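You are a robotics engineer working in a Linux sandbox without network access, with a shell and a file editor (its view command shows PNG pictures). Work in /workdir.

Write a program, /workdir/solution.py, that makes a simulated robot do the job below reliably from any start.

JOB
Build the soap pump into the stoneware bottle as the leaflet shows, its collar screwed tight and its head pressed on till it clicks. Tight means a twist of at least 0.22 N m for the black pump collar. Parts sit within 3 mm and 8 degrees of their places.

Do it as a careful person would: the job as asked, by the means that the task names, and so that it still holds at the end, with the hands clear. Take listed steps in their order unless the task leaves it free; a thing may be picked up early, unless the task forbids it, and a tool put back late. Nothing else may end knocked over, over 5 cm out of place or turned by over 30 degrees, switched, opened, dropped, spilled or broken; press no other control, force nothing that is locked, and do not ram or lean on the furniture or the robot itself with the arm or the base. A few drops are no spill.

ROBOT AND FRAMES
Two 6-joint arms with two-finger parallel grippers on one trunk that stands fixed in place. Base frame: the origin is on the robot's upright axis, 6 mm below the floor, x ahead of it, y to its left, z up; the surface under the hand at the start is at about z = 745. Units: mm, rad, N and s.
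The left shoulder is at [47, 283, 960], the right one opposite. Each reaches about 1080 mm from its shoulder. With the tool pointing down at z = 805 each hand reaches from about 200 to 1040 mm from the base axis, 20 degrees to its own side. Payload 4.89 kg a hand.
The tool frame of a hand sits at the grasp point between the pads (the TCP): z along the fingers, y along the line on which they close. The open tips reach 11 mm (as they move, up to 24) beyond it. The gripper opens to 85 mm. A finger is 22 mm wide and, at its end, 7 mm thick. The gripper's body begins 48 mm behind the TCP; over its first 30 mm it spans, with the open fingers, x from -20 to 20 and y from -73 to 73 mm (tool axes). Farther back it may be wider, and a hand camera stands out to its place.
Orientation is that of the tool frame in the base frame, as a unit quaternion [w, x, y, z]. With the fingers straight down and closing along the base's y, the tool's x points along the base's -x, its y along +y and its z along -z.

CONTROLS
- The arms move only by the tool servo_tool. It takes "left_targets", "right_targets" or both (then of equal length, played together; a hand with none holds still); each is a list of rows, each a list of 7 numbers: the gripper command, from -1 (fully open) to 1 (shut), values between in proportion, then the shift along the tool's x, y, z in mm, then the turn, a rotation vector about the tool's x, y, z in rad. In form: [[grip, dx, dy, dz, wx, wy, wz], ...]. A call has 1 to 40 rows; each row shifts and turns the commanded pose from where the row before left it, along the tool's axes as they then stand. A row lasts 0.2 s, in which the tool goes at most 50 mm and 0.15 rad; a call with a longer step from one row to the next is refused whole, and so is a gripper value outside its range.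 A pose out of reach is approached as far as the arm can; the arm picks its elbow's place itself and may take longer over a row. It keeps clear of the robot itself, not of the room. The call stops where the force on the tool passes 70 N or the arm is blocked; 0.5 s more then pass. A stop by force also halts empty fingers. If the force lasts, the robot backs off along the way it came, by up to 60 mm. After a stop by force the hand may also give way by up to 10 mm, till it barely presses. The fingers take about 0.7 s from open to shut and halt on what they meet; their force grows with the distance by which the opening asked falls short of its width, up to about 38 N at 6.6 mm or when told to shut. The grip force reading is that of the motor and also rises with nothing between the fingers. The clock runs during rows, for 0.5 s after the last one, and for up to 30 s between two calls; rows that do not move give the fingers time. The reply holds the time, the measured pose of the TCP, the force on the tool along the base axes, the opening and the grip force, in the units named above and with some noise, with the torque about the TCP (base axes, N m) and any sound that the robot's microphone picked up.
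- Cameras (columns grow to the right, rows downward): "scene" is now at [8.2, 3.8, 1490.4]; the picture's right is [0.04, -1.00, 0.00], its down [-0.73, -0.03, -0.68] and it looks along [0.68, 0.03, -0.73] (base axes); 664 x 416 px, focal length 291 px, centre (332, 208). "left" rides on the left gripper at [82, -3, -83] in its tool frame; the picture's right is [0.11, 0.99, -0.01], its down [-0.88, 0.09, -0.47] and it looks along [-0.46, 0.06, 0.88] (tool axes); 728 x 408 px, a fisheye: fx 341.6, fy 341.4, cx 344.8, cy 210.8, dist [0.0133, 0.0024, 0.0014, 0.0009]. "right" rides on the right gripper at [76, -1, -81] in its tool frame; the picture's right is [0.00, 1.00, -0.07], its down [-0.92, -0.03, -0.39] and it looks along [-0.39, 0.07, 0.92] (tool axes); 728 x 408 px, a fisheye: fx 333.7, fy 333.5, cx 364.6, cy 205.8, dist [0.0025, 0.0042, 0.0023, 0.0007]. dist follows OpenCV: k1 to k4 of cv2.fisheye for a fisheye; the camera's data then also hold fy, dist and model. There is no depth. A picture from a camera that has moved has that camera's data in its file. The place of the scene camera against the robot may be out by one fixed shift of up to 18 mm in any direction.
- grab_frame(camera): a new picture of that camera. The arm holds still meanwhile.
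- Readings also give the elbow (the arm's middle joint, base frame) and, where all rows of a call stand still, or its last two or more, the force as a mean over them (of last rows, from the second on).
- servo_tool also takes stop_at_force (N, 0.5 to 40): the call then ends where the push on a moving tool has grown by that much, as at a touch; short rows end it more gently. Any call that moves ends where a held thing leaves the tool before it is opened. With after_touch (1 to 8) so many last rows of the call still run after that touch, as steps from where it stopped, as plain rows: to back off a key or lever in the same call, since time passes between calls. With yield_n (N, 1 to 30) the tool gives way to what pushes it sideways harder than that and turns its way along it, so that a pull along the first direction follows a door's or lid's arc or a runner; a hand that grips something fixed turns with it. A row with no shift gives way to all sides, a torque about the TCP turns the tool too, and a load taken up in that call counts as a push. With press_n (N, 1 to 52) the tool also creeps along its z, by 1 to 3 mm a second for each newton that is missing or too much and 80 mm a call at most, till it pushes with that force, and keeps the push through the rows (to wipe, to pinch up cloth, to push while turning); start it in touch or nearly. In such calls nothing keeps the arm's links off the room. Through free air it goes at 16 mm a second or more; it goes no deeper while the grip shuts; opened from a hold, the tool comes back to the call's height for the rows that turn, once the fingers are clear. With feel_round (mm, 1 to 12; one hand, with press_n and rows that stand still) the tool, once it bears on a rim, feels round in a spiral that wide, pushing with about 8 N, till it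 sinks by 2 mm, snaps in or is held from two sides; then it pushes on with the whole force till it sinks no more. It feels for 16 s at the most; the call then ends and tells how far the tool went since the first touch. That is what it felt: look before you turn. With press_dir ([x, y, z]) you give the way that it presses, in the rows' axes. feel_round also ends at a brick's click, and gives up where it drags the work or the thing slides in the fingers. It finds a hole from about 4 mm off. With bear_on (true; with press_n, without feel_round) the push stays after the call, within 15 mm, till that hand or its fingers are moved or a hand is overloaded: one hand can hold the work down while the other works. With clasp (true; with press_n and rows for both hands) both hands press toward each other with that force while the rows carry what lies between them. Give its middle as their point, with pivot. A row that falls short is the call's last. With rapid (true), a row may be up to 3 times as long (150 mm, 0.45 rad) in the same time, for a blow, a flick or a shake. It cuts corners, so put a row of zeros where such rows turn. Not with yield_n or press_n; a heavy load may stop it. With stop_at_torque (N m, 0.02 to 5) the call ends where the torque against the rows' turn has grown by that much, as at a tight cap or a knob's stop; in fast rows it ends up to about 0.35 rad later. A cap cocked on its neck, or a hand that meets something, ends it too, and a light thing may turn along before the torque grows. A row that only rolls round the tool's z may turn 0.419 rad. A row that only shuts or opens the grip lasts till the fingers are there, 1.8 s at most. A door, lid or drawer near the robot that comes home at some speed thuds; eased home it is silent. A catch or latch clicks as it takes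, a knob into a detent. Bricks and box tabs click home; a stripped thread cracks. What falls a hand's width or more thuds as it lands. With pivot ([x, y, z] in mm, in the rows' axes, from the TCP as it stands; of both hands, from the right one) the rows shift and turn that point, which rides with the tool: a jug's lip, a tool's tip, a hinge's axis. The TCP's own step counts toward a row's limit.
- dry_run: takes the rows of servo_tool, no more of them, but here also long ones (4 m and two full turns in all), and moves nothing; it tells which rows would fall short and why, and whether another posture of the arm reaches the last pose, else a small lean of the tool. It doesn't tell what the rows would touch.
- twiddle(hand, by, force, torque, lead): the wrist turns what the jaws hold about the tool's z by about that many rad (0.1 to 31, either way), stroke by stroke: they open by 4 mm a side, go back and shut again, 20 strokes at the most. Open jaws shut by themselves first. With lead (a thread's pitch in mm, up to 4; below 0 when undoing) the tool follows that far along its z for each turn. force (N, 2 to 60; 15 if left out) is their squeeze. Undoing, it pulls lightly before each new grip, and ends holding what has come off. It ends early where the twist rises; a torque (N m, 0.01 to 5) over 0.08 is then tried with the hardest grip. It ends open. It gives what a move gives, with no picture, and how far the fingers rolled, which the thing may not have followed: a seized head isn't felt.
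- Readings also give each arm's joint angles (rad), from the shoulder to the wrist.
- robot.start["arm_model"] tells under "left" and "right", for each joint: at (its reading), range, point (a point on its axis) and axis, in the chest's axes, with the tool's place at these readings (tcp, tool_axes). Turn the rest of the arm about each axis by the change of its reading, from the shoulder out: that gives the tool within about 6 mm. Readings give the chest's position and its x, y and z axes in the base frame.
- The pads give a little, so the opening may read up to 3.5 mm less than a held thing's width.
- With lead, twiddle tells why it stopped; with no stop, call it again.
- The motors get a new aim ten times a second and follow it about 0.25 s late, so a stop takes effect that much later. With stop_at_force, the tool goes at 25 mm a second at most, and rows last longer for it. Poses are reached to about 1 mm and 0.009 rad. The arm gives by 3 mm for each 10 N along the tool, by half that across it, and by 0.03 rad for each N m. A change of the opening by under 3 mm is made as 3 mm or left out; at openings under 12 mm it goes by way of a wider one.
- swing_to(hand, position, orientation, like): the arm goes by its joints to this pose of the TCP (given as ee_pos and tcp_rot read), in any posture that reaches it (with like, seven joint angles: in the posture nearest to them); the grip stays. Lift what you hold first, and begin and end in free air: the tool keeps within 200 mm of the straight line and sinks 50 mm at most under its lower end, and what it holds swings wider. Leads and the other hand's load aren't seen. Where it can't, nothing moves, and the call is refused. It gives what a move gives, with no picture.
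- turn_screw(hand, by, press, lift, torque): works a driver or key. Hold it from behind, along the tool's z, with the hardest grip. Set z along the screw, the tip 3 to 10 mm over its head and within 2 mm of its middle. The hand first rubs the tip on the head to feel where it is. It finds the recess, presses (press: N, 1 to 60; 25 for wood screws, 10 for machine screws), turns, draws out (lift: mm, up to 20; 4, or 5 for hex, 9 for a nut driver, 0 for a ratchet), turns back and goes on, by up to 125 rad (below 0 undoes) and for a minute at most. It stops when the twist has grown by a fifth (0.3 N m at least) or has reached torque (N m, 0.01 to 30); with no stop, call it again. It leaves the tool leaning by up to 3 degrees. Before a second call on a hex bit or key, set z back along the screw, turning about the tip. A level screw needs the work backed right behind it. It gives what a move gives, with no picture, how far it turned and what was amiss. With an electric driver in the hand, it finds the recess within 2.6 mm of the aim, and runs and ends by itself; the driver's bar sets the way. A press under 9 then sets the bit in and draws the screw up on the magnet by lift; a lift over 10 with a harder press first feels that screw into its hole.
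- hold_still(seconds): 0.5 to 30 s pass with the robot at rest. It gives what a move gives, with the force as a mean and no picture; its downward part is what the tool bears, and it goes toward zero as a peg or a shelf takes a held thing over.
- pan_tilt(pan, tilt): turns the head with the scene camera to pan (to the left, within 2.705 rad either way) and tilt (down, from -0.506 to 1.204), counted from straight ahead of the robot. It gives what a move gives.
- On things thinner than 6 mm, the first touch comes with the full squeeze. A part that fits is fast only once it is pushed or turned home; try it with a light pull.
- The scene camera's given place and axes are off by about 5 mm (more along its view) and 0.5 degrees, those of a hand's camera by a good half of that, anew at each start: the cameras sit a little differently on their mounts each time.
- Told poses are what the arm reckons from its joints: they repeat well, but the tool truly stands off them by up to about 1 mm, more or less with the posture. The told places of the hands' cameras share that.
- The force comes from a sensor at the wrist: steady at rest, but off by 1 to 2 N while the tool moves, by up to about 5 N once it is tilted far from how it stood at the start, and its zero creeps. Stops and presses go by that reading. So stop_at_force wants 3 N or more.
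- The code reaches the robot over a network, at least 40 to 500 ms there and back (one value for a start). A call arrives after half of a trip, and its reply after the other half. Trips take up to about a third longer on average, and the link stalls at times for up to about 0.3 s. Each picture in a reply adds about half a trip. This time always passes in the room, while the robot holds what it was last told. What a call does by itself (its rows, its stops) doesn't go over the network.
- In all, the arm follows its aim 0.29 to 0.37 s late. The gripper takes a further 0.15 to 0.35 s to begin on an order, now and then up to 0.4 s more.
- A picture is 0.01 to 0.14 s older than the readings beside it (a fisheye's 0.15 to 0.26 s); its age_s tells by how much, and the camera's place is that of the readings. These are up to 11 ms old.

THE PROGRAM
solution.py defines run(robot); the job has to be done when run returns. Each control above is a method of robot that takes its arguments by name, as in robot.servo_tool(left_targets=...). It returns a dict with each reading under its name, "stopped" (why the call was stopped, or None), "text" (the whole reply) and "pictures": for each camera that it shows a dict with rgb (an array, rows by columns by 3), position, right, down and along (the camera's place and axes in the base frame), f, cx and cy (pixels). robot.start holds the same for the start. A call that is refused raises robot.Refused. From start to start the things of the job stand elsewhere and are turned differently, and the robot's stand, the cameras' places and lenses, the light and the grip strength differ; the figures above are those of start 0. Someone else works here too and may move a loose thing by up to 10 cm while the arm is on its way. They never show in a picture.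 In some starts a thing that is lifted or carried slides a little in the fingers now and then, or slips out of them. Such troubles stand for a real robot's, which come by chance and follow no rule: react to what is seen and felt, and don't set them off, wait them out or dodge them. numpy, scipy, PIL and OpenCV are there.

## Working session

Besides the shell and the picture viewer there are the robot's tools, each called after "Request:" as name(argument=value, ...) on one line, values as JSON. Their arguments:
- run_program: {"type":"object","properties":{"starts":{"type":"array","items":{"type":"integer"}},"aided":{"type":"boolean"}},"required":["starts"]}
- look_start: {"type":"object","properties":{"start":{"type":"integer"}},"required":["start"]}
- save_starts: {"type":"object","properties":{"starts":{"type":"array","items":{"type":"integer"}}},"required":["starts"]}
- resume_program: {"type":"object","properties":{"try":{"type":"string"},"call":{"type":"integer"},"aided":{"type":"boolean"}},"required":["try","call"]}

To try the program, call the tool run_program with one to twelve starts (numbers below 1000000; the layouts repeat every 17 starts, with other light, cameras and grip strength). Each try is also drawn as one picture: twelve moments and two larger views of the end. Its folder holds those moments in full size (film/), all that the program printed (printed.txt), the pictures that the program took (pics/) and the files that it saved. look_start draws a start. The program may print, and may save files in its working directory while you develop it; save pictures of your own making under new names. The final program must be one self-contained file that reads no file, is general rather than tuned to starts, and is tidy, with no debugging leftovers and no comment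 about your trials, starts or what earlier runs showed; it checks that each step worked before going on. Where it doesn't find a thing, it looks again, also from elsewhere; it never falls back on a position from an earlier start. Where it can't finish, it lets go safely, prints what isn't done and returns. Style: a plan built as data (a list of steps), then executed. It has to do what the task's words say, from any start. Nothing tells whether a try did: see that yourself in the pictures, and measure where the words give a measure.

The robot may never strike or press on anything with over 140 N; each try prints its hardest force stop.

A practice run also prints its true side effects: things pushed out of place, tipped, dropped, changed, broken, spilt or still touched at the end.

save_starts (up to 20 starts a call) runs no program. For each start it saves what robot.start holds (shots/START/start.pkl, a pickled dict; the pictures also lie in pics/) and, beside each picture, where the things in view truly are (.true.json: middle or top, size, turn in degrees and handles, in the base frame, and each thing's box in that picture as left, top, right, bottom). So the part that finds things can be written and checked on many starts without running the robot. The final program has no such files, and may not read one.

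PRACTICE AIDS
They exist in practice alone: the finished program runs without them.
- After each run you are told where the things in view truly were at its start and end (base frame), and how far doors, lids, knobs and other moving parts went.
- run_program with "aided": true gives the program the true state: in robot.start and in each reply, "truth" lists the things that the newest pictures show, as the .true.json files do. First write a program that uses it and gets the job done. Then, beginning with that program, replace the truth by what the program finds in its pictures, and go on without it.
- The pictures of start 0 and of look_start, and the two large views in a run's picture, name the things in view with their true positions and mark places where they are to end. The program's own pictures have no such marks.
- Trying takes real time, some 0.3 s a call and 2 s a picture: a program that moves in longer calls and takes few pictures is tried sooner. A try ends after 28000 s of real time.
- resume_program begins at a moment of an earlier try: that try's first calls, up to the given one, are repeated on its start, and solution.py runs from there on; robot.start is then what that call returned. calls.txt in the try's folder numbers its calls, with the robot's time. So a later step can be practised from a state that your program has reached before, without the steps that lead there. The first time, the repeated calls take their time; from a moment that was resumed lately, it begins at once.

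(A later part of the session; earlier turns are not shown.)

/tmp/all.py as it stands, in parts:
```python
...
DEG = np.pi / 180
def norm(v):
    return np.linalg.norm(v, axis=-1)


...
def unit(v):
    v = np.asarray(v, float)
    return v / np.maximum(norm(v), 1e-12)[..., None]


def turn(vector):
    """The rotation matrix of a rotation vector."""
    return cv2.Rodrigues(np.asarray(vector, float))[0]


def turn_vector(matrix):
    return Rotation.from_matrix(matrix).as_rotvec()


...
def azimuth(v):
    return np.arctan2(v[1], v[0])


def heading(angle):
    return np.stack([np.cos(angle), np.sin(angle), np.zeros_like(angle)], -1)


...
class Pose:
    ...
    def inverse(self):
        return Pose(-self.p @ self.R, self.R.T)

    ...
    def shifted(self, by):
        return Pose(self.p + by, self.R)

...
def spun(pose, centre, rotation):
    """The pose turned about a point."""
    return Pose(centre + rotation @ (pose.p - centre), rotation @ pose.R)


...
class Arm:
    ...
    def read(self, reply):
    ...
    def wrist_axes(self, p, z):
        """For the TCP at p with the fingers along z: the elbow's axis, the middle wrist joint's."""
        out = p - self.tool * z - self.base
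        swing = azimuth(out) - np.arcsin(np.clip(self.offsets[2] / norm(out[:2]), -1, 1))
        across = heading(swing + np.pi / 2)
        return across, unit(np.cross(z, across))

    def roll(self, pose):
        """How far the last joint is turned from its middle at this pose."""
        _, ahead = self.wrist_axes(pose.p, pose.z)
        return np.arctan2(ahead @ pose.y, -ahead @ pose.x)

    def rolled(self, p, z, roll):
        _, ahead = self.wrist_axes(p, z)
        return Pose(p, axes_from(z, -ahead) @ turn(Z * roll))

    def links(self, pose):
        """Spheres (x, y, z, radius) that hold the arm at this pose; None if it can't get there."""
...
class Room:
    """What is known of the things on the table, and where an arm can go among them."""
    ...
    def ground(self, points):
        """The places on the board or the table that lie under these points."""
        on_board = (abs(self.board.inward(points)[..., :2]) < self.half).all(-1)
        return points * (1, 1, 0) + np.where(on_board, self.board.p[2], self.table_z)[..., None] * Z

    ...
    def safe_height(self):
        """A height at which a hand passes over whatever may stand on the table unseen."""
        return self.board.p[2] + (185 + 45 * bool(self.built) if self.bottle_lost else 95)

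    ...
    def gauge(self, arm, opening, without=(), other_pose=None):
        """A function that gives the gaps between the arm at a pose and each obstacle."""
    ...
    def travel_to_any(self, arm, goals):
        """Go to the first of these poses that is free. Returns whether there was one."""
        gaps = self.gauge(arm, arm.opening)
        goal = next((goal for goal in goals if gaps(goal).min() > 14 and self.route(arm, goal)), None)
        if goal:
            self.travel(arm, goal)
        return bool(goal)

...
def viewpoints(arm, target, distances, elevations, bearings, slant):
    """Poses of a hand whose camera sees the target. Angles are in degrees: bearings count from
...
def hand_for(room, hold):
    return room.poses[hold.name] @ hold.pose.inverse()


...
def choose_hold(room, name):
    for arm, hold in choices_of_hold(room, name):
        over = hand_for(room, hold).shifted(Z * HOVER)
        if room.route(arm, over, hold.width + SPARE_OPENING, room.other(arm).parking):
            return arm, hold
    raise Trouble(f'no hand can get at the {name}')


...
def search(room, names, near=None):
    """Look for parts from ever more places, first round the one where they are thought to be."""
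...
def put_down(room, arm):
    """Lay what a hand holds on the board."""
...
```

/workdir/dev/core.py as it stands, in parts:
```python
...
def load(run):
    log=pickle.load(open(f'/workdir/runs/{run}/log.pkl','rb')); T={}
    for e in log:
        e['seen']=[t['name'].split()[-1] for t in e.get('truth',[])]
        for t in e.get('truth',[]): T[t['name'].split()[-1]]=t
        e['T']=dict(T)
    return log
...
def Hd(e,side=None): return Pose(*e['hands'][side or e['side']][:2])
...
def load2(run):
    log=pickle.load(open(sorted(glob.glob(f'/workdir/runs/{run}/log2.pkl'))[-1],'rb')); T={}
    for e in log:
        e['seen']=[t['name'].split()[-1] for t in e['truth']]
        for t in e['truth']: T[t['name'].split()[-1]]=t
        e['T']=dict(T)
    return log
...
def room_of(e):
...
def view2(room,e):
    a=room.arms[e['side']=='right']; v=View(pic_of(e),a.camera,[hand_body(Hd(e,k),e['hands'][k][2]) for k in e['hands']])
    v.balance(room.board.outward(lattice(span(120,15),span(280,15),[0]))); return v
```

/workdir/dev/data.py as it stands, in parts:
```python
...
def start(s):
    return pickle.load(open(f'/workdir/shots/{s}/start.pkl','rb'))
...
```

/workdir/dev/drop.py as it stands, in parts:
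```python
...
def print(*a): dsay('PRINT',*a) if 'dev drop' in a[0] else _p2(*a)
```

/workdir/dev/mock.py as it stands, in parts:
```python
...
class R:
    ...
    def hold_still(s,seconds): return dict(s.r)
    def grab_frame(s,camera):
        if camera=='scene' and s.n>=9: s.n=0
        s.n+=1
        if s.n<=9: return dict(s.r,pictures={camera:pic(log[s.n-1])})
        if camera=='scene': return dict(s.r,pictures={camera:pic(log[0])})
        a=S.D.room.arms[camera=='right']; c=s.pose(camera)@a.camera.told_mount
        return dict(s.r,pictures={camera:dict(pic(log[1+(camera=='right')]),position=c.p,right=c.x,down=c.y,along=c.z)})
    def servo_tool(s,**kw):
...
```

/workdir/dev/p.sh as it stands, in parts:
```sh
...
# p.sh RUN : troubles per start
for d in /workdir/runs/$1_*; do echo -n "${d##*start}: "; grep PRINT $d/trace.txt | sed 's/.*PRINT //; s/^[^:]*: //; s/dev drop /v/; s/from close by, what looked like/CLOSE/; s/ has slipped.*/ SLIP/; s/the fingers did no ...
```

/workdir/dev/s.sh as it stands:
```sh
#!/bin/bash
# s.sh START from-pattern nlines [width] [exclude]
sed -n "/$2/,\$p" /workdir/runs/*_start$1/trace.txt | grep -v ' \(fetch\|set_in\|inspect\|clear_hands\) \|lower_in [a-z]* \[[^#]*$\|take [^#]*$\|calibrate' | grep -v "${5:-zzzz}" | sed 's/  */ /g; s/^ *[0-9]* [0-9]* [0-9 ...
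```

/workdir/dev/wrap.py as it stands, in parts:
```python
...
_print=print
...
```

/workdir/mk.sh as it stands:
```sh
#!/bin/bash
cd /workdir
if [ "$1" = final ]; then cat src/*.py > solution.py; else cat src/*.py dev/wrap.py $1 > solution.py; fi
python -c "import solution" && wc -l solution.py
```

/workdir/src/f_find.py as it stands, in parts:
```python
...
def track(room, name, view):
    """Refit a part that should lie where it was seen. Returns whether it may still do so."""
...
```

```bash
cd /workdir && cat > dev/t35.py <<'EOF'
# replay the put_down and the next tour kinematically
from core import *
run,i,n=sys.argv[1],int(sys.argv[2]),sys.argv[3]; log=load2(run); room=room_of(log[i]); v=view2(room,log[i]); room.bottle_lost=False
arm,hold=choose_hold(room,n); track(room,n,v); arm.pose=hand_for(room,hold).shifted(Z*40); room.poses.pop(n); arm.load=hold; arm.opening=hold.width
def show(t,p):
    l=arm.links(p); ac,_=arm.wrist_axes(p.p,p.z)
    print(t,p.p.round(),p.z,'roll %.2f'%arm.roll(p),'across.z %.2f'%(ac@p.z), 'none' if l is None else '')
def follow(w,step=35,**k):
    for x in w: show('  wp',x)
    arm.pose=w[-1]; return True
arm.follow=follow
def sj(o): arm.opening=o
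arm.set_jaws=sj
put_down(room,arm); print('tour'); arm.opening=85
show('at',arm.pose); print(room.gauge(arm,85)(arm.pose).round())
for pose in viewpoints(arm,room.ground(arm.pose.p),(320,360,400),(65,55,75,45),(165,180),15):
    if pose.p[2]>room.safe_height() and room.travel_to_any(arm,[pose]): break
print(room.poses['bottle'].p,arm.base)
EOF
cd dev; python t35.py 036_start139 151 head; python t35.py 036_start142 113 piston; sed -n 762,768p ../runs/036_start139/calls.txt
```

```text
  wp [ 879. -241.  982.] [ 0.29 -0.15 -0.94] roll -2.34 across.z -0.18 
  wp [ 812. -233.  982.] [ 0.62 -0.71 -0.34] roll -1.98 across.z -0.88 
  wp [ 812. -233.  804.] [ 0.44 -0.76 -0.48] roll -1.95 across.z -0.86 
  wp [ 812. -233.  773.] [ 0.44 -0.76 -0.48] roll -1.95 across.z -0.86 
  wp [ 812. -233.  818.] [ 0.44 -0.76 -0.48] roll -1.95 across.z -0.86 
tour
at [ 812. -233.  818.] [ 0.44 -0.76 -0.48] roll -1.95 across.z -0.86 
[40. 40. 40. 40. 40. 40. 40. 40. 40. 40. 40. 40. 40. 40. 40. 40. 40. 40. 40. 40. 40. 40. 40. 40. 40. 40. 40. 40. 40. 40. 40. 40. 40. 40. 40. 40. 40. 40. 40. 40. 40. 40. 40. 40. 40. 40. 40. 40.]
  wp [ 812. -233.  982.] [ 0.44 -0.76 -0.48] roll -1.95 across.z -0.86 
  wp [ 764. -245.  982.] [ 0.17  0.04 -0.98] roll -0.21 across.z 0.04 
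  wp [ 764. -245.  975.] [ 0.17  0.04 -0.98] roll -0.21 across.z 0.04 
[812.01  -4.2  749.86] [  60.  -420.1  960. ]
  wp [686. 246. 981.] [ 0.11 -0.78 -0.62] roll -1.39 across.z -0.78 
  wp [504. 243. 981.] [ 0.    0.67 -0.74] roll -2.10 across.z 0.61 
  wp [504. 243. 834.] [ 0.    0.67 -0.74] roll -2.10 across.z 0.61 
  wp [504. 243. 803.] [ 0.    0.67 -0.74] roll -2.10 across.z 0.61 
  wp [504. 243. 848.] [ 0.    0.67 -0.74] roll -2.10 across.z 0.61 
tour
at [504. 243. 848.] [ 0.    0.67 -0.74] roll -2.10 across.z 0.61 
[40. 40. 40. 40. 40. 40. 40. 40. 40. 40. 40. 40. 40. 40. 40. 40. 40. 40. 40. 40. 40. 40. 40. 40. 40. 40. 40. 40. 40. 40. 40. 40. 40. 40. 40. 40. 40. 40. 40. 40. 40. 40. 40. 40. 40. 40. 40. 40. 40.
 40. 40.]
  wp [504. 243. 981.] [ 0.    0.67 -0.74] roll -2.10 across.z 0.61 
  wp [463. 260. 981.] [ 0.17 -0.04 -0.98] roll 0.22 across.z -0.04 
  wp [463. 260. 970.] [ 0.17 -0.04 -0.98] roll 0.22 across.z -0.04 
[565.38  16.1  750.49] [ 60.  419.9 960. ]
762 1738.1 s servo_tool
763 1739.4 s hold_still
764 1741.5 s servo_tool
765 1743.8 s servo_tool
766 1747.1 s servo_tool
767 1778.8 s servo_tool
768 1780.0 s servo_tool
```

```bash
cd /workdir && python - <<'EOF'
import pickle,numpy as np
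np.set_printoptions(precision=3,suppress=True)
s=pickle.load(open('shots/5/start.pkl','rb'))
for k in ('left','right'):
    m=s['arm_model'][k]; print(k,{a:np.round(m[a],2).tolist() for a in ('at','range','axis')})
EOF
cat > dev/x1.py <<'EOF'

def run(robot):
    p=robot.start['pictures']
    for k in ('left','right'): p[k]=p.get(k) or robot.grab_frame(camera=k)['pictures'][k]
    room=Room(robot); arm=min(room.arms,key=lambda a:a.pose.p[2]); robot.grab_frame(camera='scene')
    def say():
        r=arm.read(robot.hold_still(seconds=.5)); l=arm.links(arm.pose); _print(arm.pose.p,(arm.pose.z*100).round(),r[arm.side+'_joint angles'],r[arm.side+'_elbow'],'%.2f %.2f'%(arm.roll(arm.pose),arm.wrist_axes(arm.pose.p,arm.pose.z)[0]@arm.pose.z),arm.force)
    say(); up=arm.pose.R.T@Z
    _print(robot.dry_run(**{arm.side+'_targets':[[-1,*map(float,up*33),0,0,0]]*5})['text'][:500])
    for k in range(8):
        ok=arm.follow([arm.pose.shifted(Z*20)],step=10); say()
        if not ok: break
EOF
./mk.sh dev/x1.py
```

```text
left {'at': [0.03, 0.09, 0.0, 1.63, 1.72, 1.57, 0.03], 'range': [[-2.97, 2.97], [-1.66, 1.95], [0.0, 0.0], [0.03, 2.86], [-1.15, 4.76], [-2.97, 2.97], [-3.05, 3.05]], 'axis': [[0.0, 0.0, -1.0], [0.03, 1.0, 0.0], [0.0, 0.0, 0.0], [0.03, 1.0, 0.0], [-0.03, -1.0, 0.0], [1.0, -0.03, 0.0], [0.0, -0.0, 1.0]]}
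right {'at': [0.06, 0.01, 0.0, 1.72, 1.72, 1.57, 0.06], 'range': [[-2.97, 2.97], [-1.66, 1.95], [0.0, 0.0], [0.03, 2.86], [-1.15, 4.76], [-2.97, 2.97], [-3.05, 3.05]], 'axis': [[0.0, 0.0, 1.0], [-0.06, 1.0, 0.0], [0.0, 0.0, 0.0], [-0.06, 1.0, 0.0], [0.06, -1.0, 0.0], [-1.0, -0.06, 0.0], [-0.0, 0.0, -1.0]]}
1997 solution.py
```

Request:
resume_program(try="036_start139", call=765, aided=true)

```text
start 139: the program ran to its end; ended at 1770 s after 21 calls; force stops 0; side effects: none; picture: runs/037_start139/film.png
truly, at the start (base frame, mm): red neck seal middle [716.0, -147.0, 752.0], turned -16.0 degrees; white pump chamber middle [957.0, 218.0, 761.0], turned 5.0 degrees; pump spring middle [976.0, -128.0, 764.0], turned 101.0 degrees; blue piston middle [916.0, -135.0, 779.0], turned -63.0 degrees; yellow lock sleeve middle [692.0, 20.0, 750.0], turned 5.0 degrees; black pump collar middle [908.0, -213.0, 765.0], turned -89.0 degrees; black pump head middle [786.0, -251.0, 762.0], turned -13.0 degrees; stoneware bottle middle [809.0, -4.0, 818.0], turned -87.0 degrees; pump parts board middle [862.0, -1.0, 774.0], turned -87.0 degrees
truly, at the end (base frame, mm): black pump collar middle [812.0, -4.0, 888.0], turned 4.0 degrees; black pump head middle [808.0, -260.0, 760.0], turned -28.0 degrees; stoneware bottle middle [812.0, -4.0, 818.0], turned -90.0 degrees; pump parts board middle [863.0, -1.0, 774.0], turned -87.0 degrees; pump leaflet middle [1124.0, -19.0, 875.0], turned -87.0 degrees
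[ 811.3 -232.5  824.2] [ 44. -76. -48.] [0.342, 1.011, 0.0, 1.346, 2.679, 2.613, -1.939] [396.8, -293.1, 1186.1] -1.94 -0.86 [-1.2  1.4  0.5]
every row is in reach
[ 811.3 -232.5  844.3] [ 44. -76. -48.] [0.342, 0.977, 0.0, 1.351, 2.649, 2.613, -1.939] [390.0, -295.0, 1198.0] -1.94 -0.86 [-1.5  1.4  0.4]
[ 811.1 -232.5  864.6] [ 44. -76. -48.] [0.342, 0.944, 0.0, 1.354, 2.62, 2.613, -1.939] [382.0, -298.1, 1209.2] -1.94 -0.86 [-1.7  1.1  0.5]
[ 811.3 -232.5  884.3] [ 44. -76. -48.] [0.342, 0.913, 0.0, 1.354, 2.588, 2.613, -1.939] [373.9, -301.0, 1219.8] -1.94 -0.86 [-1.7  1.7  0.9]
[ 811.  -232.7  904.8] [ 44. -76. -48.] [0.342, 0.881, 0.0, 1.353, 2.555, 2.613, -1.939] [366.9, -304.0, 1230.2] -1.94 -0.86 [-1.6  1.6  0.4]
[ 811.2 -232.5  924.7] [ 44. -76. -48.] [0.342, 0.853, 0.0, 1.347, 2.522, 2.613, -1.939] [358.9, -306.0, 1240.0] -1.94 -0.86 [-1.4  1.7  0.2]
[ 811.1 -232.5  944.6] [ 44. -76. -48.] [0.342, 0.826, 0.0, 1.34, 2.487, 2.613, -1.939] [352.0, -309.1, 1248.0] -1.94 -0.86 [-1.4  1.9  0.9]
[ 811.6 -231.8  964.6] [ 44. -76. -48.] [0.342, 0.799, 0.0, 1.326, 2.449, 2.613, -1.939] [345.0, -310.9, 1255.9] -1.94 -0.86 [-1.3  1.9  1. ]
[ 811.9 -231.9  984.5] [ 44. -76. -48.] [0.342, 0.775, 0.0, 1.314, 2.412, 2.613, -1.939] [337.9, -314.0, 1262.9] -1.94 -0.86 [-1.6  1.4  0.5]
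```

```bash
cd /workdir && cat > dev/x1.py <<'EOF'

def run(robot):
    p=robot.start['pictures']
    for k in ('left','right'): p[k]=p.get(k) or robot.grab_frame(camera=k)['pictures'][k]
    room=Room(robot); arm=min(room.arms,key=lambda a:a.pose.p[2]); ims=[]
    def say():
        r=arm.read(robot.hold_still(seconds=.5)); l=arm.links(arm.pose); _print(arm.pose.p,(arm.pose.R.T*100).round().ravel(),r[arm.side+'_joint angles'],arm.force,arm.opening)
        ims.append(np.hstack([np.asarray(robot.grab_frame(camera=c)['pictures'][c]['rgb'])[:408] for c in ('scene',arm.side)]))
    say()
    _print(robot.servo_tool(right_targets=[[-1,0,0,0,0,0,0]]*3)['text'][:400]); say()
    cv2.imwrite('my.png',np.vstack(ims)[...,::-1])
EOF
./mk.sh dev/x1.py
```

```text
1996 solution.py
```

Request:
resume_program(try="036_start139", call=765, aided=true)

```text
start 139: the program ran to its end; ended at 1754 s after 9 calls; force stops 1, the hardest at 462 N; side effects: sp bottle tipped; sp board is still touched; sp head is still touched; picture: runs/038_start139/film.png
truly, at the start (base frame, mm): red neck seal middle [716.0, -147.0, 752.0], turned -16.0 degrees; white pump chamber middle [957.0, 218.0, 761.0], turned 5.0 degrees; pump spring middle [976.0, -128.0, 764.0], turned 101.0 degrees; blue piston middle [916.0, -135.0, 779.0], turned -63.0 degrees; yellow lock sleeve middle [692.0, 20.0, 750.0], turned 5.0 degrees; black pump collar middle [908.0, -213.0, 765.0], turned -89.0 degrees; black pump head middle [786.0, -251.0, 762.0], turned -13.0 degrees; stoneware bottle middle [809.0, -4.0, 818.0], turned -87.0 degrees; pump parts board middle [862.0, -1.0, 774.0], turned -87.0 degrees
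truly, at the end (base frame, mm): black pump head middle [893.0, -290.0, 761.0], turned 88.0 degrees; pump parts board middle [899.0, -14.0, 774.0], turned -86.0 degrees; stoneware bottle middle [938.0, 7.0, 779.0], turned -73.0 degrees; pump leaflet middle [1146.0, -16.0, 875.0], turned -86.0 degrees
[ 811.3 -232.5  824.2] [ 24. -42.  88. -87. -50.  -0.  44. -76. -48.] [0.342, 1.011, 0.0, 1.346, 2.679, 2.613, -1.939] [-1.3  1.5  0.4] 43.5
t: 1750.5
left_ee_pos: [521.7, 263.5, 1078.4]
left_tcp_rot: [0.002, 0.031, 1.0, -0.001]
left_ft_force: [-0.4, 1.5, 0.4]
left_mean force: [0.21, -0.61, 0.08]
left_wrist_torque: [-0.18, -0.09, 0.03]
left_width: 85.1
left_finger_force: 0.0
left_joint angles: [0.054, -0.045, 0.0, 1.778, 1.738, 1.571, -0.009]
left_elbow: [41.1, 414.0, 1385.1]
right_ee_pos: [923.6, -371.5, 845.2]
right_tcp_rot: [-0.331,
[ 968.  -333.   821.6] [-77. -28.  57. -58.  -5. -81.  26. -96. -13.] [0.211, 1.656, 0.0, 0.188, 2.21, 3.004, -0.981] [ 1.1  1.4 -3. ] 58.3
```

View /workdir/runs/038_start139/my.png

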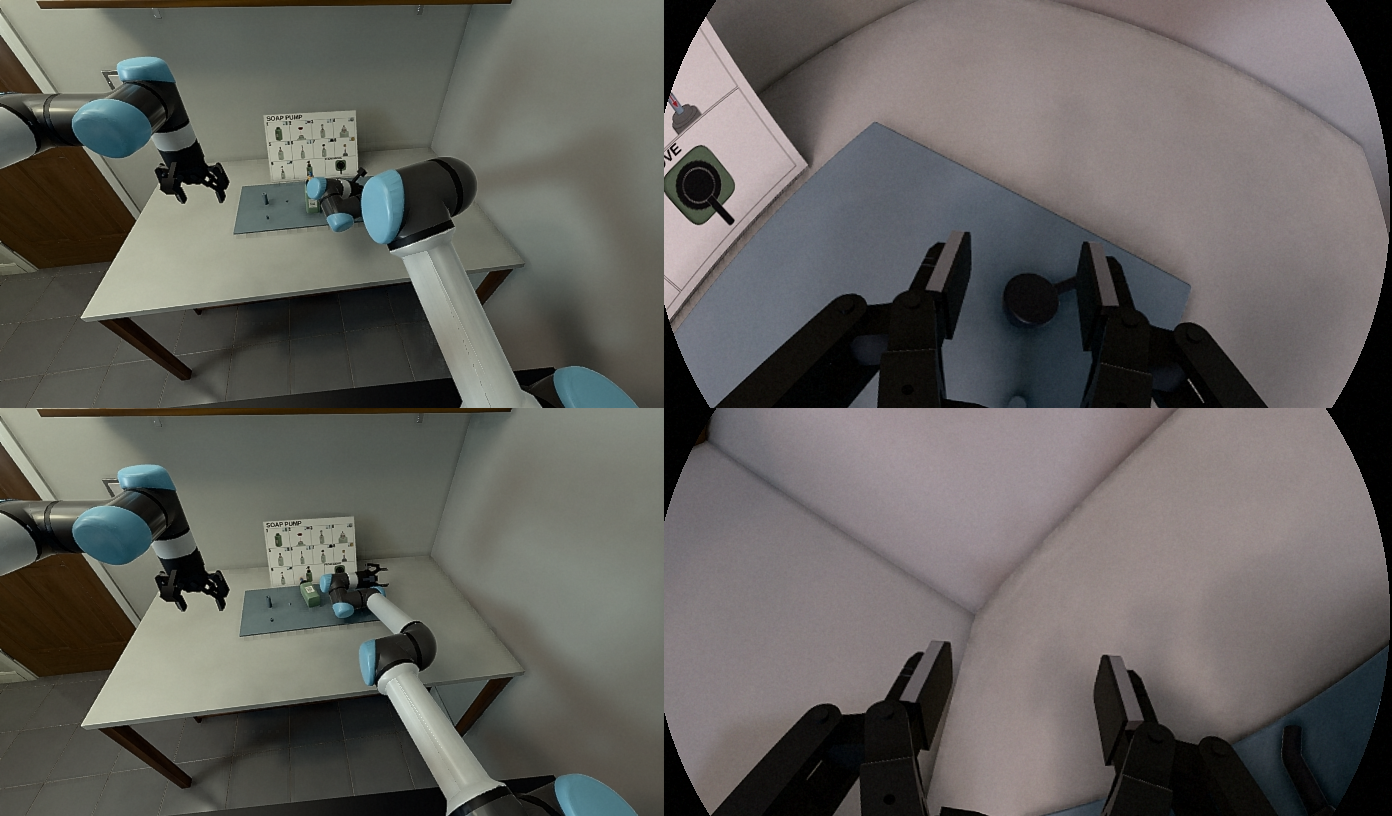

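```bash
cd /workdir && cat > dev/x1.py <<'EOF'

def run(robot):
    p=robot.start['pictures']
    for k in ('left','right'): p[k]=p.get(k) or robot.grab_frame(camera=k)['pictures'][k]
    room=Room(robot); arm=min(room.arms,key=lambda a:a.pose.p[2]); p0=arm.pose
    def go(tag,rows,**k):
        r=arm.read(robot.servo_tool(right_targets=rows,**k)); _print(tag,r['t'],arm.pose.p,r[arm.side+'_joint angles'],arm.force,arm.opening,r['stopped'])
        if r['stopped']: _print(r['text'][900:]); raise SystemExit
    _print(robot.dry_run(right_targets=[[-1,0,0,0,0,0,0]]*3)['text'][:300])
    try:
        g=1-43.5/42.5
        go('same',[[g,0,0,0,0,0,0]]*3)
        for g in (-.2,-.4,-.6,-.8,-1,0,-1): go(g,[[g,0,0,0,0,0,0]]*3)
    except SystemExit: pass
EOF
./mk.sh dev/x1.py
```

```text
1999 solution.py
```

Request:
resume_program(try="036_start139", call=765)

```text
start 139: the program ran to its end; ended at 1759 s after 9 calls; force stops 1, the hardest at 429 N; side effects: sp bottle tipped; sp board is still touched; pressed on work table with the arm or base; picture: runs/039_start139/film.png
truly, at the start (base frame, mm): red neck seal middle [716.0, -147.0, 752.0], turned -16.0 degrees; white pump chamber middle [957.0, 218.0, 761.0], turned 5.0 degrees; pump spring middle [976.0, -128.0, 764.0], turned 101.0 degrees; blue piston middle [916.0, -135.0, 779.0], turned -63.0 degrees; yellow lock sleeve middle [692.0, 20.0, 750.0], turned 5.0 degrees; black pump collar middle [908.0, -213.0, 765.0], turned -89.0 degrees; black pump head middle [786.0, -251.0, 762.0], turned -13.0 degrees; stoneware bottle middle [809.0, -4.0, 818.0], turned -87.0 degrees; pump parts board middle [862.0, -1.0, 774.0], turned -87.0 degrees
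truly, at the end (base frame, mm): black pump head middle [898.0, -293.0, 759.0], turned 27.0 degrees; pump parts board middle [915.0, -24.0, 774.0], turned -85.0 degrees; stoneware bottle middle [960.0, -8.0, 779.0], turned -72.0 degrees; pump leaflet middle [1168.0, -24.0, 875.0], turned -87.0 degrees
every row is in reach
same 1746.9 [ 811.3 -232.5  824.2] [0.342, 1.011, 0.0, 1.346, 2.679, 2.613, -1.939] [-1.4  1.5  0.4] 43.5 None
-0.2 1749.0 [ 811.3 -232.5  824.2] [0.342, 1.011, 0.0, 1.346, 2.679, 2.613, -1.939] [-1.2  1.5  0.5] 51.7 None
-0.4 1751.0 [ 811.3 -232.5  824.2] [0.342, 1.011, 0.0, 1.346, 2.679, 2.613, -1.939] [-1.1  1.4  0.5] 59.7 None
-0.6 1753.1 [ 811.3 -232.5  824.2] [0.342, 1.011, 0.0, 1.346, 2.679, 2.613, -1.939] [-1.2  1.7  0.4] 68.4 None
-0.8 1755.0 [ 811.3 -232.5  824.2] [0.342, 1.011, 0.0, 1.346, 2.679, 2.613, -1.939] [-1.2  1.5  0. ] 76.4 None
-1 1758.9 [ 905.  -287.5  790.4] [0.276, 1.405, 0.0, 0.766, 2.461, 2.911, -1.468] [ 125.6  -80.3 -165.1] 59.3 stopped in row 3 (right hand): the force on the tool passed its limit at 429 N (the readings are from after the stop); the commanded pose is now the measured one
-0.0067, -0.0018, 1.0]]
head pan, tilt: [-0.103, 0.744]
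heard: thud, thud
hardest press of base, trunk or arm so far: 226 N
stops so far: 1, the hardest at 429 N
stopped in row 3 (right hand): the force on the tool passed its limit at 429 N (the readings are from after the stop); the commanded pose is now the measured one
```

```bash
cd /workdir && cat > dev/t36.py <<'EOF'
from core import *
R={}
for run in sorted(glob.glob('../runs/033_*')+glob.glob('../runs/036_*')):
    log=load2(run.split('/')[-1]); room=room_of(log[9])
    for e in log[9:]:
        for a in room.arms:
            p=Hd(e,a.side); c=a.wrist_axes(p.p,p.z)[0]@p.z*a.sign; o=e['hands'][a.side][2]
            k='holder' if 'screw' in e['tag'] and 50<o<62 and p.z[2]>-.6 else 'open' if o>84 else e['loads'].get(a.side,['empty'])[0]
            R.setdefault(k,[]).append(c)
for k,v in R.items(): print(k,len(v),np.percentile(v,[0,2,50,98,100]))
EOF
cd dev; python t36.py; cd ..; cat > dev/x1.py <<'EOF'

def run(robot):
    p=robot.start['pictures']
    for k in ('left','right'): p[k]=p.get(k) or robot.grab_frame(camera=k)['pictures'][k]
    room=Room(robot); arm=min(room.arms,key=lambda a:a.pose.p[2]); p0=arm.pose
    def go(tag,rows,**k):
        p=arm.pose.p; r=arm.read(robot.servo_tool(right_targets=rows,**k)); _print(tag,r['t'],arm.pose.p,r[arm.side+'_joint angles'],arm.force,arm.opening,r['stopped'])
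        if norm(p-arm.pose.p)>10: _print(r['text'][900:]); raise SystemExit
    try:
        ac=arm.wrist_axes(p0.p,p0.z)[0]
        for up,a in ((200,30),(200,15),(200,5),(200,0),(60,0),(0,20),(0,10),(0,5),(20,0),(0,0)):
            arm.asked_opening=43; arm.follow([spun(p0,p0.p,turn(unit(np.cross(p0.z,ac))*a*DEG)).shifted(Z*up)],step=20)
            go((up,a),[[-1,0,0,0,0,0,0]]*3)
    except SystemExit: pass
EOF
./mk.sh dev/x1.py
```

```text
open 3120 [-0.87 -0.62 -0.12  0.21  0.68]
empty 1044 [-0.88 -0.64  0.    0.26  0.76]
seal 98 [-0.07 -0.07  0.    0.07  0.07]
chamber 222 [-0.88 -0.88 -0.6  -0.43 -0.42]
ball 88 [-0.15 -0.15 -0.    0.01  0.01]
spring 84 [-0.15 -0.15 -0.    0.01  0.01]
piston 82 [-0.17 -0.17  0.    0.03  0.04]
collar 80 [-0.02 -0.01  0.01  0.03  0.04]
holder 166 [-0.86 -0.86  0.54  0.67  0.67]
sleeve 86 [-0.02 -0.02 -0.    0.02  0.02]
head 78 [-0.42 -0.39 -0.01  0.19  0.21]
1999 solution.py
```

Request:
resume_program(try="036_start139", call=765)

```text
start 139: the program ran to its end; ended at 1789 s after 22 calls; force stops 0; side effects: none; picture: runs/040_start139/film.png
truly, at the start (base frame, mm): red neck seal middle [716.0, -147.0, 752.0], turned -16.0 degrees; white pump chamber middle [957.0, 218.0, 761.0], turned 5.0 degrees; pump spring middle [976.0, -128.0, 764.0], turned 101.0 degrees; blue piston middle [916.0, -135.0, 779.0], turned -63.0 degrees; yellow lock sleeve middle [692.0, 20.0, 750.0], turned 5.0 degrees; black pump collar middle [908.0, -213.0, 765.0], turned -89.0 degrees; black pump head middle [786.0, -251.0, 762.0], turned -13.0 degrees; stoneware bottle middle [809.0, -4.0, 818.0], turned -87.0 degrees; pump parts board middle [862.0, -1.0, 774.0], turned -87.0 degrees
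truly, at the end (base frame, mm): black pump collar middle [812.0, -4.0, 888.0], turned 4.0 degrees; black pump head middle [808.0, -260.0, 760.0], turned -28.0 degrees; stoneware bottle middle [812.0, -4.0, 818.0], turned -90.0 degrees; pump parts board middle [863.0, -1.0, 774.0], turned -87.0 degrees; pump leaflet middle [1124.0, -19.0, 875.0], turned -87.0 degrees
(200, 30) 1750.2 [ 811.5 -232.1 1024.7] [0.215, 0.572, 0.0, 1.339, 2.3, 2.044, -2.082] [-0.5  1.3  0.3] 85.1 None
(200, 15) 1753.9 [ 811.2 -232.8 1023.9] [0.286, 0.641, 0.0, 1.321, 2.335, 2.33, -2.011] [-0.8  1.3  0.9] 85.1 None
(200, 5) 1757.6 [ 811.3 -232.  1024.2] [0.326, 0.7, 0.0, 1.295, 2.334, 2.52, -1.97] [-1.5  1.2  1. ] 85.1 None
(200, 0) 1761.9 [ 811.2 -232.6 1024.3] [0.328, 0.705, 0.0, 1.293, 2.334, 2.539, -1.963] [-1.2  1.6  0.3] 85.1 None
(60, 0) 1766.1 [ 811.5 -232.8 1019.3] [0.328, 0.71, 0.0, 1.299, 2.344, 2.539, -1.963] [-1.1  1.5  0.9] 85.1 None
(0, 20) 1771.5 [ 811.8 -231.6  824.6] [0.265, 0.874, 0.0, 1.454, 2.714, 2.238, -2.033] [-1.1  1.4  1.2] 85.1 None
(0, 10) 1775.9 [ 810.8 -232.7  823.9] [0.307, 0.937, 0.0, 1.408, 2.707, 2.424, -1.993] [-0.4  1.3  0.6] 85.1 None
(0, 5) 1780.3 [ 810.9 -232.6  824. ] [0.326, 0.974, 0.0, 1.377, 2.697, 2.524, -1.967] [-0.8  1.4  0.7] 85.1 None
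(20, 0) 1784.6 [ 810.9 -232.4  828.8] [0.33, 0.974, 0.0, 1.374, 2.686, 2.539, -1.962] [-1.3  0.9  0.4] 85.1 None
(0, 0) 1788.8 [ 810.8 -232.4  829.4] [0.33, 0.972, 0.0, 1.374, 2.684, 2.539, -1.962] [-1.2  1.1  0.7] 85.1 None
```

```bash
cd /workdir && cat > dev/x1.py <<'EOF'

def run(robot):
    room=Room(robot); said=0
    for arm in room.arms:
        _print(arm.side,arm.offsets,arm.wrist,arm.tool)
        p0=arm.rolled(np.array([700,arm.sign*330,1050.]),-Z,0); arm.follow([p0])
        for side in (1,-1):
          for pitch in ((0,50,-30) if arm.side=='right' else (20,)):
            out=[]
            for roll in (-2.8,-2.1,-1.57,-1,-.5,0,.5,1,1.57,2.1,2.8):
                ps=[arm.pose]; cs=[]
                for a in [0,10]+list(np.arange(16,70,2)):
                    ac=heading(np.pi/2+azimuth(p0.p-arm.base))
                    for _ in range(6):
                        z=np.cos(a*DEG)*(turn(-ac*pitch*DEG)@-Z)+np.sin(a*DEG)*ac*side*arm.sign; ac=arm.wrist_axes(p0.p,z)[0]
                    ps.append(arm.rolled(p0.p,z,roll)); cs.append(a)
                rows=[[-1,*map(float,c.p),*map(float,turn_vector(c.R))] for c in (a.inverse()@b for a,b in zip(ps,ps[1:]))]
                t=robot.dry_run(**{arm.side+'_targets':rows})['text']; m=re.search(r'rows? (\d+)',t)
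                if m and said<2: said+=1; _print(t[:350])
                out.append(int(cs[int(m[1])-1]) if m else 99)
            _print(side,pitch,out)
        arm.follow([arm.parking])
EOF
./mk.sh dev/x1.py
```

```text
2007 solution.py
```

Request:
run_program(starts=[0], aided=true)

```text
start 0: the program ran to its end; ended at 24 s after 92 calls; force stops 0; side effects: none; picture: runs/041_start0/film.png
truly, at the start (base frame, mm): red neck seal middle [553.0, 170.0, 759.0], turned 127.0 degrees; white pump chamber middle [782.0, 125.0, 764.0], turned -93.0 degrees; pump spring middle [849.0, -145.0, 768.0], turned 160.0 degrees; blue piston middle [672.0, 67.0, 783.0], turned 55.0 degrees; yellow lock sleeve middle [607.0, -208.0, 762.0], turned -158.0 degrees; black pump collar middle [828.0, -220.0, 769.0], turned -176.0 degrees; black pump head middle [628.0, -254.0, 766.0], turned -178.0 degrees; stoneware bottle middle [671.0, -102.0, 822.0], turned -81.0 degrees
truly, at the end (base frame, mm): red neck seal middle [553.0, 170.0, 759.0], turned 127.0 degrees; white pump chamber middle [782.0, 125.0, 764.0], turned -93.0 degrees; steel valve ball middle [613.0, 77.0, 772.0], turned -81.0 degrees; pump spring middle [849.0, -145.0, 768.0], turned 160.0 degrees; blue piston middle [672.0, 67.0, 783.0], turned 55.0 degrees; yellow lock sleeve middle [607.0, -208.0, 762.0], turned -158.0 degrees; black pump collar middle [828.0, -220.0, 769.0], turned -176.0 degrees; black pump head middle [628.0, -254.0, 766.0], turned -178.0 degrees; stoneware bottle middle [671.0, -102.0, 822.0], turned -81.0 degrees
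left [np.float64(-137.9900513799005), np.float64(-6.980650069806516), np.float64(-134.02319134023196)] 99.92568776074478 242.0444900004449
left hand would fall short: row 27, 28, 29 (row 27: the arm would meet the robot's body; short by 0.0 mm and 0.07 rad; no clear posture reaches the last pose from here; it does with the tool turned by [-0.122, -0.035, -0.227] rad about the base axes)
left hand would fall short: row 25, 26, 27, 28, 29 (row 25: the arm would meet the robot's body; short by 0.0 mm and 0.07 rad; no clear posture reaches the last pose from here; it does with the tool turned by [-0.087, -0.052, -0.244] rad about the base axes)
1 20 [99, 99, 64, 60, 68, 99, 99, 99, 64, 60, 99]
-1 20 [99, 99, 99, 99, 99, 99, 99, 99, 99, 99, 99]
right [np.float64(138.04728138047273), np.float64(6.985190069851879), np.float64(133.99049133990482)] 99.95863044311278 242.10869999908704
1 0 [99, 60, 64, 99, 99, 99, 62, 60, 64, 99, 99]
1 50 [99, 62, 66, 99, 99, 99, 99, 62, 66, 99, 99]
1 -30 [99, 62, 68, 99, 99, 99, 64, 62, 68, 99, 99]
-1 0 [99, 99, 99, 99, 99, 99, 99, 99, 99, 99, 99]
-1 50 [99, 99, 99, 99, 99, 99, 99, 99, 99, 99, 99]
-1 -30 [99, 99, 99, 99, 99, 99, 99, 99, 99, 99, 99]
```

```bash
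cd /workdir && dev/s.sh 149 'install seal' 30 130 'try_at\|track_bottle\|install\|search\|None #'; dev/s.sh 145 'install ball' 9 130 'try_at\|track_bottle'; sed -n '/install head/,$p' runs/036_start145/trace.txt | grep -B4 -A6 'not get hold' | grep -v 'try_at\|fetch\|clear_h' | cut -c16-150; cat runs/*/trace.txt | grep -o 'the [a-z]* has slipped' | sort | uniq -c | tr '\n' ' '; for s in 138 146 149; do grep 'spot_on_bottle head' runs/036_start$s/trace.txt | sed 's/.*rel//' ; done
```

```text
track seal #9 -> True m0.65 | err [-0.1 -1.1 -1.3] tilt 0/4
STOP 5 (left hand): force 
STOP 3 (left hand): force 
!! the fingers did not get hold of the seal
spot seal ([536.5 134.0 742.1]) #17 -> P[536.9 134.0 742.2] tilt 0.0 az -7 m0.52 | err [-0.1 -1.0 -1.3] tilt 0/4
track seal #18 -> True m0.65 | err [-0.1 -1.0 -1.3] tilt 0/4
STOP 5 (left hand): force 
STOP 3 (left hand): force 
!! the fingers did not get hold of the seal
spot seal ([536.7 134.0 742.1]) #26 -> P[536.9 133.9 742.2] tilt 0.0 az -7 m0.51 | err [-0.1 -1.1 -1.3] tilt 0/4
track seal #27 -> True m0.64 | err [-0.3 -1.0 -1.3] tilt 0/4
STOP 6 (left hand): force 
STOP 3 (left hand): force 
!! the fingers did not get hold of the seal
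spot seal ([536.6 134.0 742.1]) #35 -> P[536.9 134.0 742.2] tilt 0.0 az 2 m0.51 | err [-0.1 -1.0 -1.3] tilt 0/4
track seal #36 -> True m0.64 | err [-0.1 -1.0 -1.3] tilt 0/4
STOP 5 (left hand): force 
STOP 3 (left hand): force 
!! the fingers did not get hold of the seal
spot seal ([536.6 134.1 742.1]) #44 -> P[536.8 133.9 742.2] tilt 0.0 az -3 m0.53 | err [-0.2 -1.1 -1.3] tilt 0/4
track seal #45 -> True m0.65 | err [-0.1 -1.0 -1.3] tilt 0/4
STOP 6 (left hand): force 
STOP 3 (left hand): force 
!! the fingers did not get hold of the seal
spot seal ([536.6 134.0 742.1]) #53 -> P[537.0 134.0 742.2] tilt 0.0 az -1 m0.51 | err [-0.0 -1.0 -1.3] tilt 0/4
track seal #54 -> True m0.65 | err [-0.1 -1.0 -1.3] tilt 0/4
STOP 10 (left hand): force 
take left seal w34 lean 0 pad [0.0 0.0 -5.] #54 -> None m0.65 opening 15.2
track_load left #56 -> 0.54 m0.55 inhand [0.4 -0.2 24.6] rel [-1.0 -0.8] h 156.9 tilt 4.4 | err [-1.1 1.2 0.7] tilt 4/4
track_load left #58 -> 0.58 m0.59 inhand [0.1 -0.5 25.0 ] rel [0.3 0.1] h 143.0 tilt 1.4 | err [-1.0 0.8 -0.1] tilt 1/1
install ball
track ball #45 -> True m0.64 | err [18.6 18.7 13.4] tilt 0/173
STOP 19 (left hand): force 
!! the fingers did not get hold of the ball
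install ball
search (ball) [638.6 204.7 760.1]
spot ball None #49 -> P[619.2 184.3 745.4] tilt 0.0 az -4 m0.56 | err [-0.8 -1.7 1.5] tilt 0/163
spot ball ([619.2 184.3 745.4]) #53 -> P[618.5 185.0 745.4] tilt 0.0 az -9 m0.54 | err [-1.5 -1.0 1.5] tilt 0/163
track ball #54 -> True m0.56 | err [-1.5 -1.0 1.5] tilt 0/163
    spot head ([663.5 -28.  745.4]) #169 -> P[675.9 -35.5 753.2] tilt 68.2 az -124 m0.36 | err [-2.1 -1.3  2.1] tilt 68/69 yaw 27.7
    track head #170 -> True m0.50 | err [-2.  -0.7  2.1] tilt 68/69 yaw 27.6
    take right head w6 lean 53 pad [ 0.   0.  -2.7]
PRINT set the head on, its nozzle over the label: the fingers did not get hold of the head
install head
    search (head) [663.1 -27.6 759.2]
      2 the chamber has slipped       4 the head has slipped       1 the piston has slipped       3 the seal has slipped       2 the sleeve has slipped       7 the spring has slipped  [ 0.5 -0.2] h 179.5 tilt 0.0 yaw -2.9 | err [0.6 0.4 0.9] tilt 0/3 yaw 2.6
 [-0.4 -0.5] h 173.7 tilt 0.0 yaw -4.9 | err [-0.1 -0.7  1. ] tilt 0/2 yaw 0.5
 [-0.6 -0.7] h 173.5 tilt 0.0 yaw -5.7 | err [-0.1 -0.3  1.1] tilt 0/2 yaw 0.2
 [0.3 0.2] h 173.7 tilt 0.0 yaw -3.2 | err [-0.4  0.2  1.2] tilt 0/2 yaw 0.4
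 [0.4 0.7] h 180.0 tilt 0.0 yaw 4.4 | err [-0.1 -0.  -0.2] tilt 0/2 yaw 0.4
 [0.3 0. ] h 172.8 tilt 0.0 yaw 3.9 | err [ 0.4  0.2 -0.1] tilt 0/1 yaw -0.1
 [ 0.7 -0. ] h 178.8 tilt 0.0 yaw -2.1 | err [0.3 0.2 0.7] tilt 0/1 yaw 1.0
 [ 0.6 -0.8] h 172.5 tilt 0.0 yaw -1.9 | err [ 0.6 -0.6 -0.2] tilt 0/0 yaw -0.1
```

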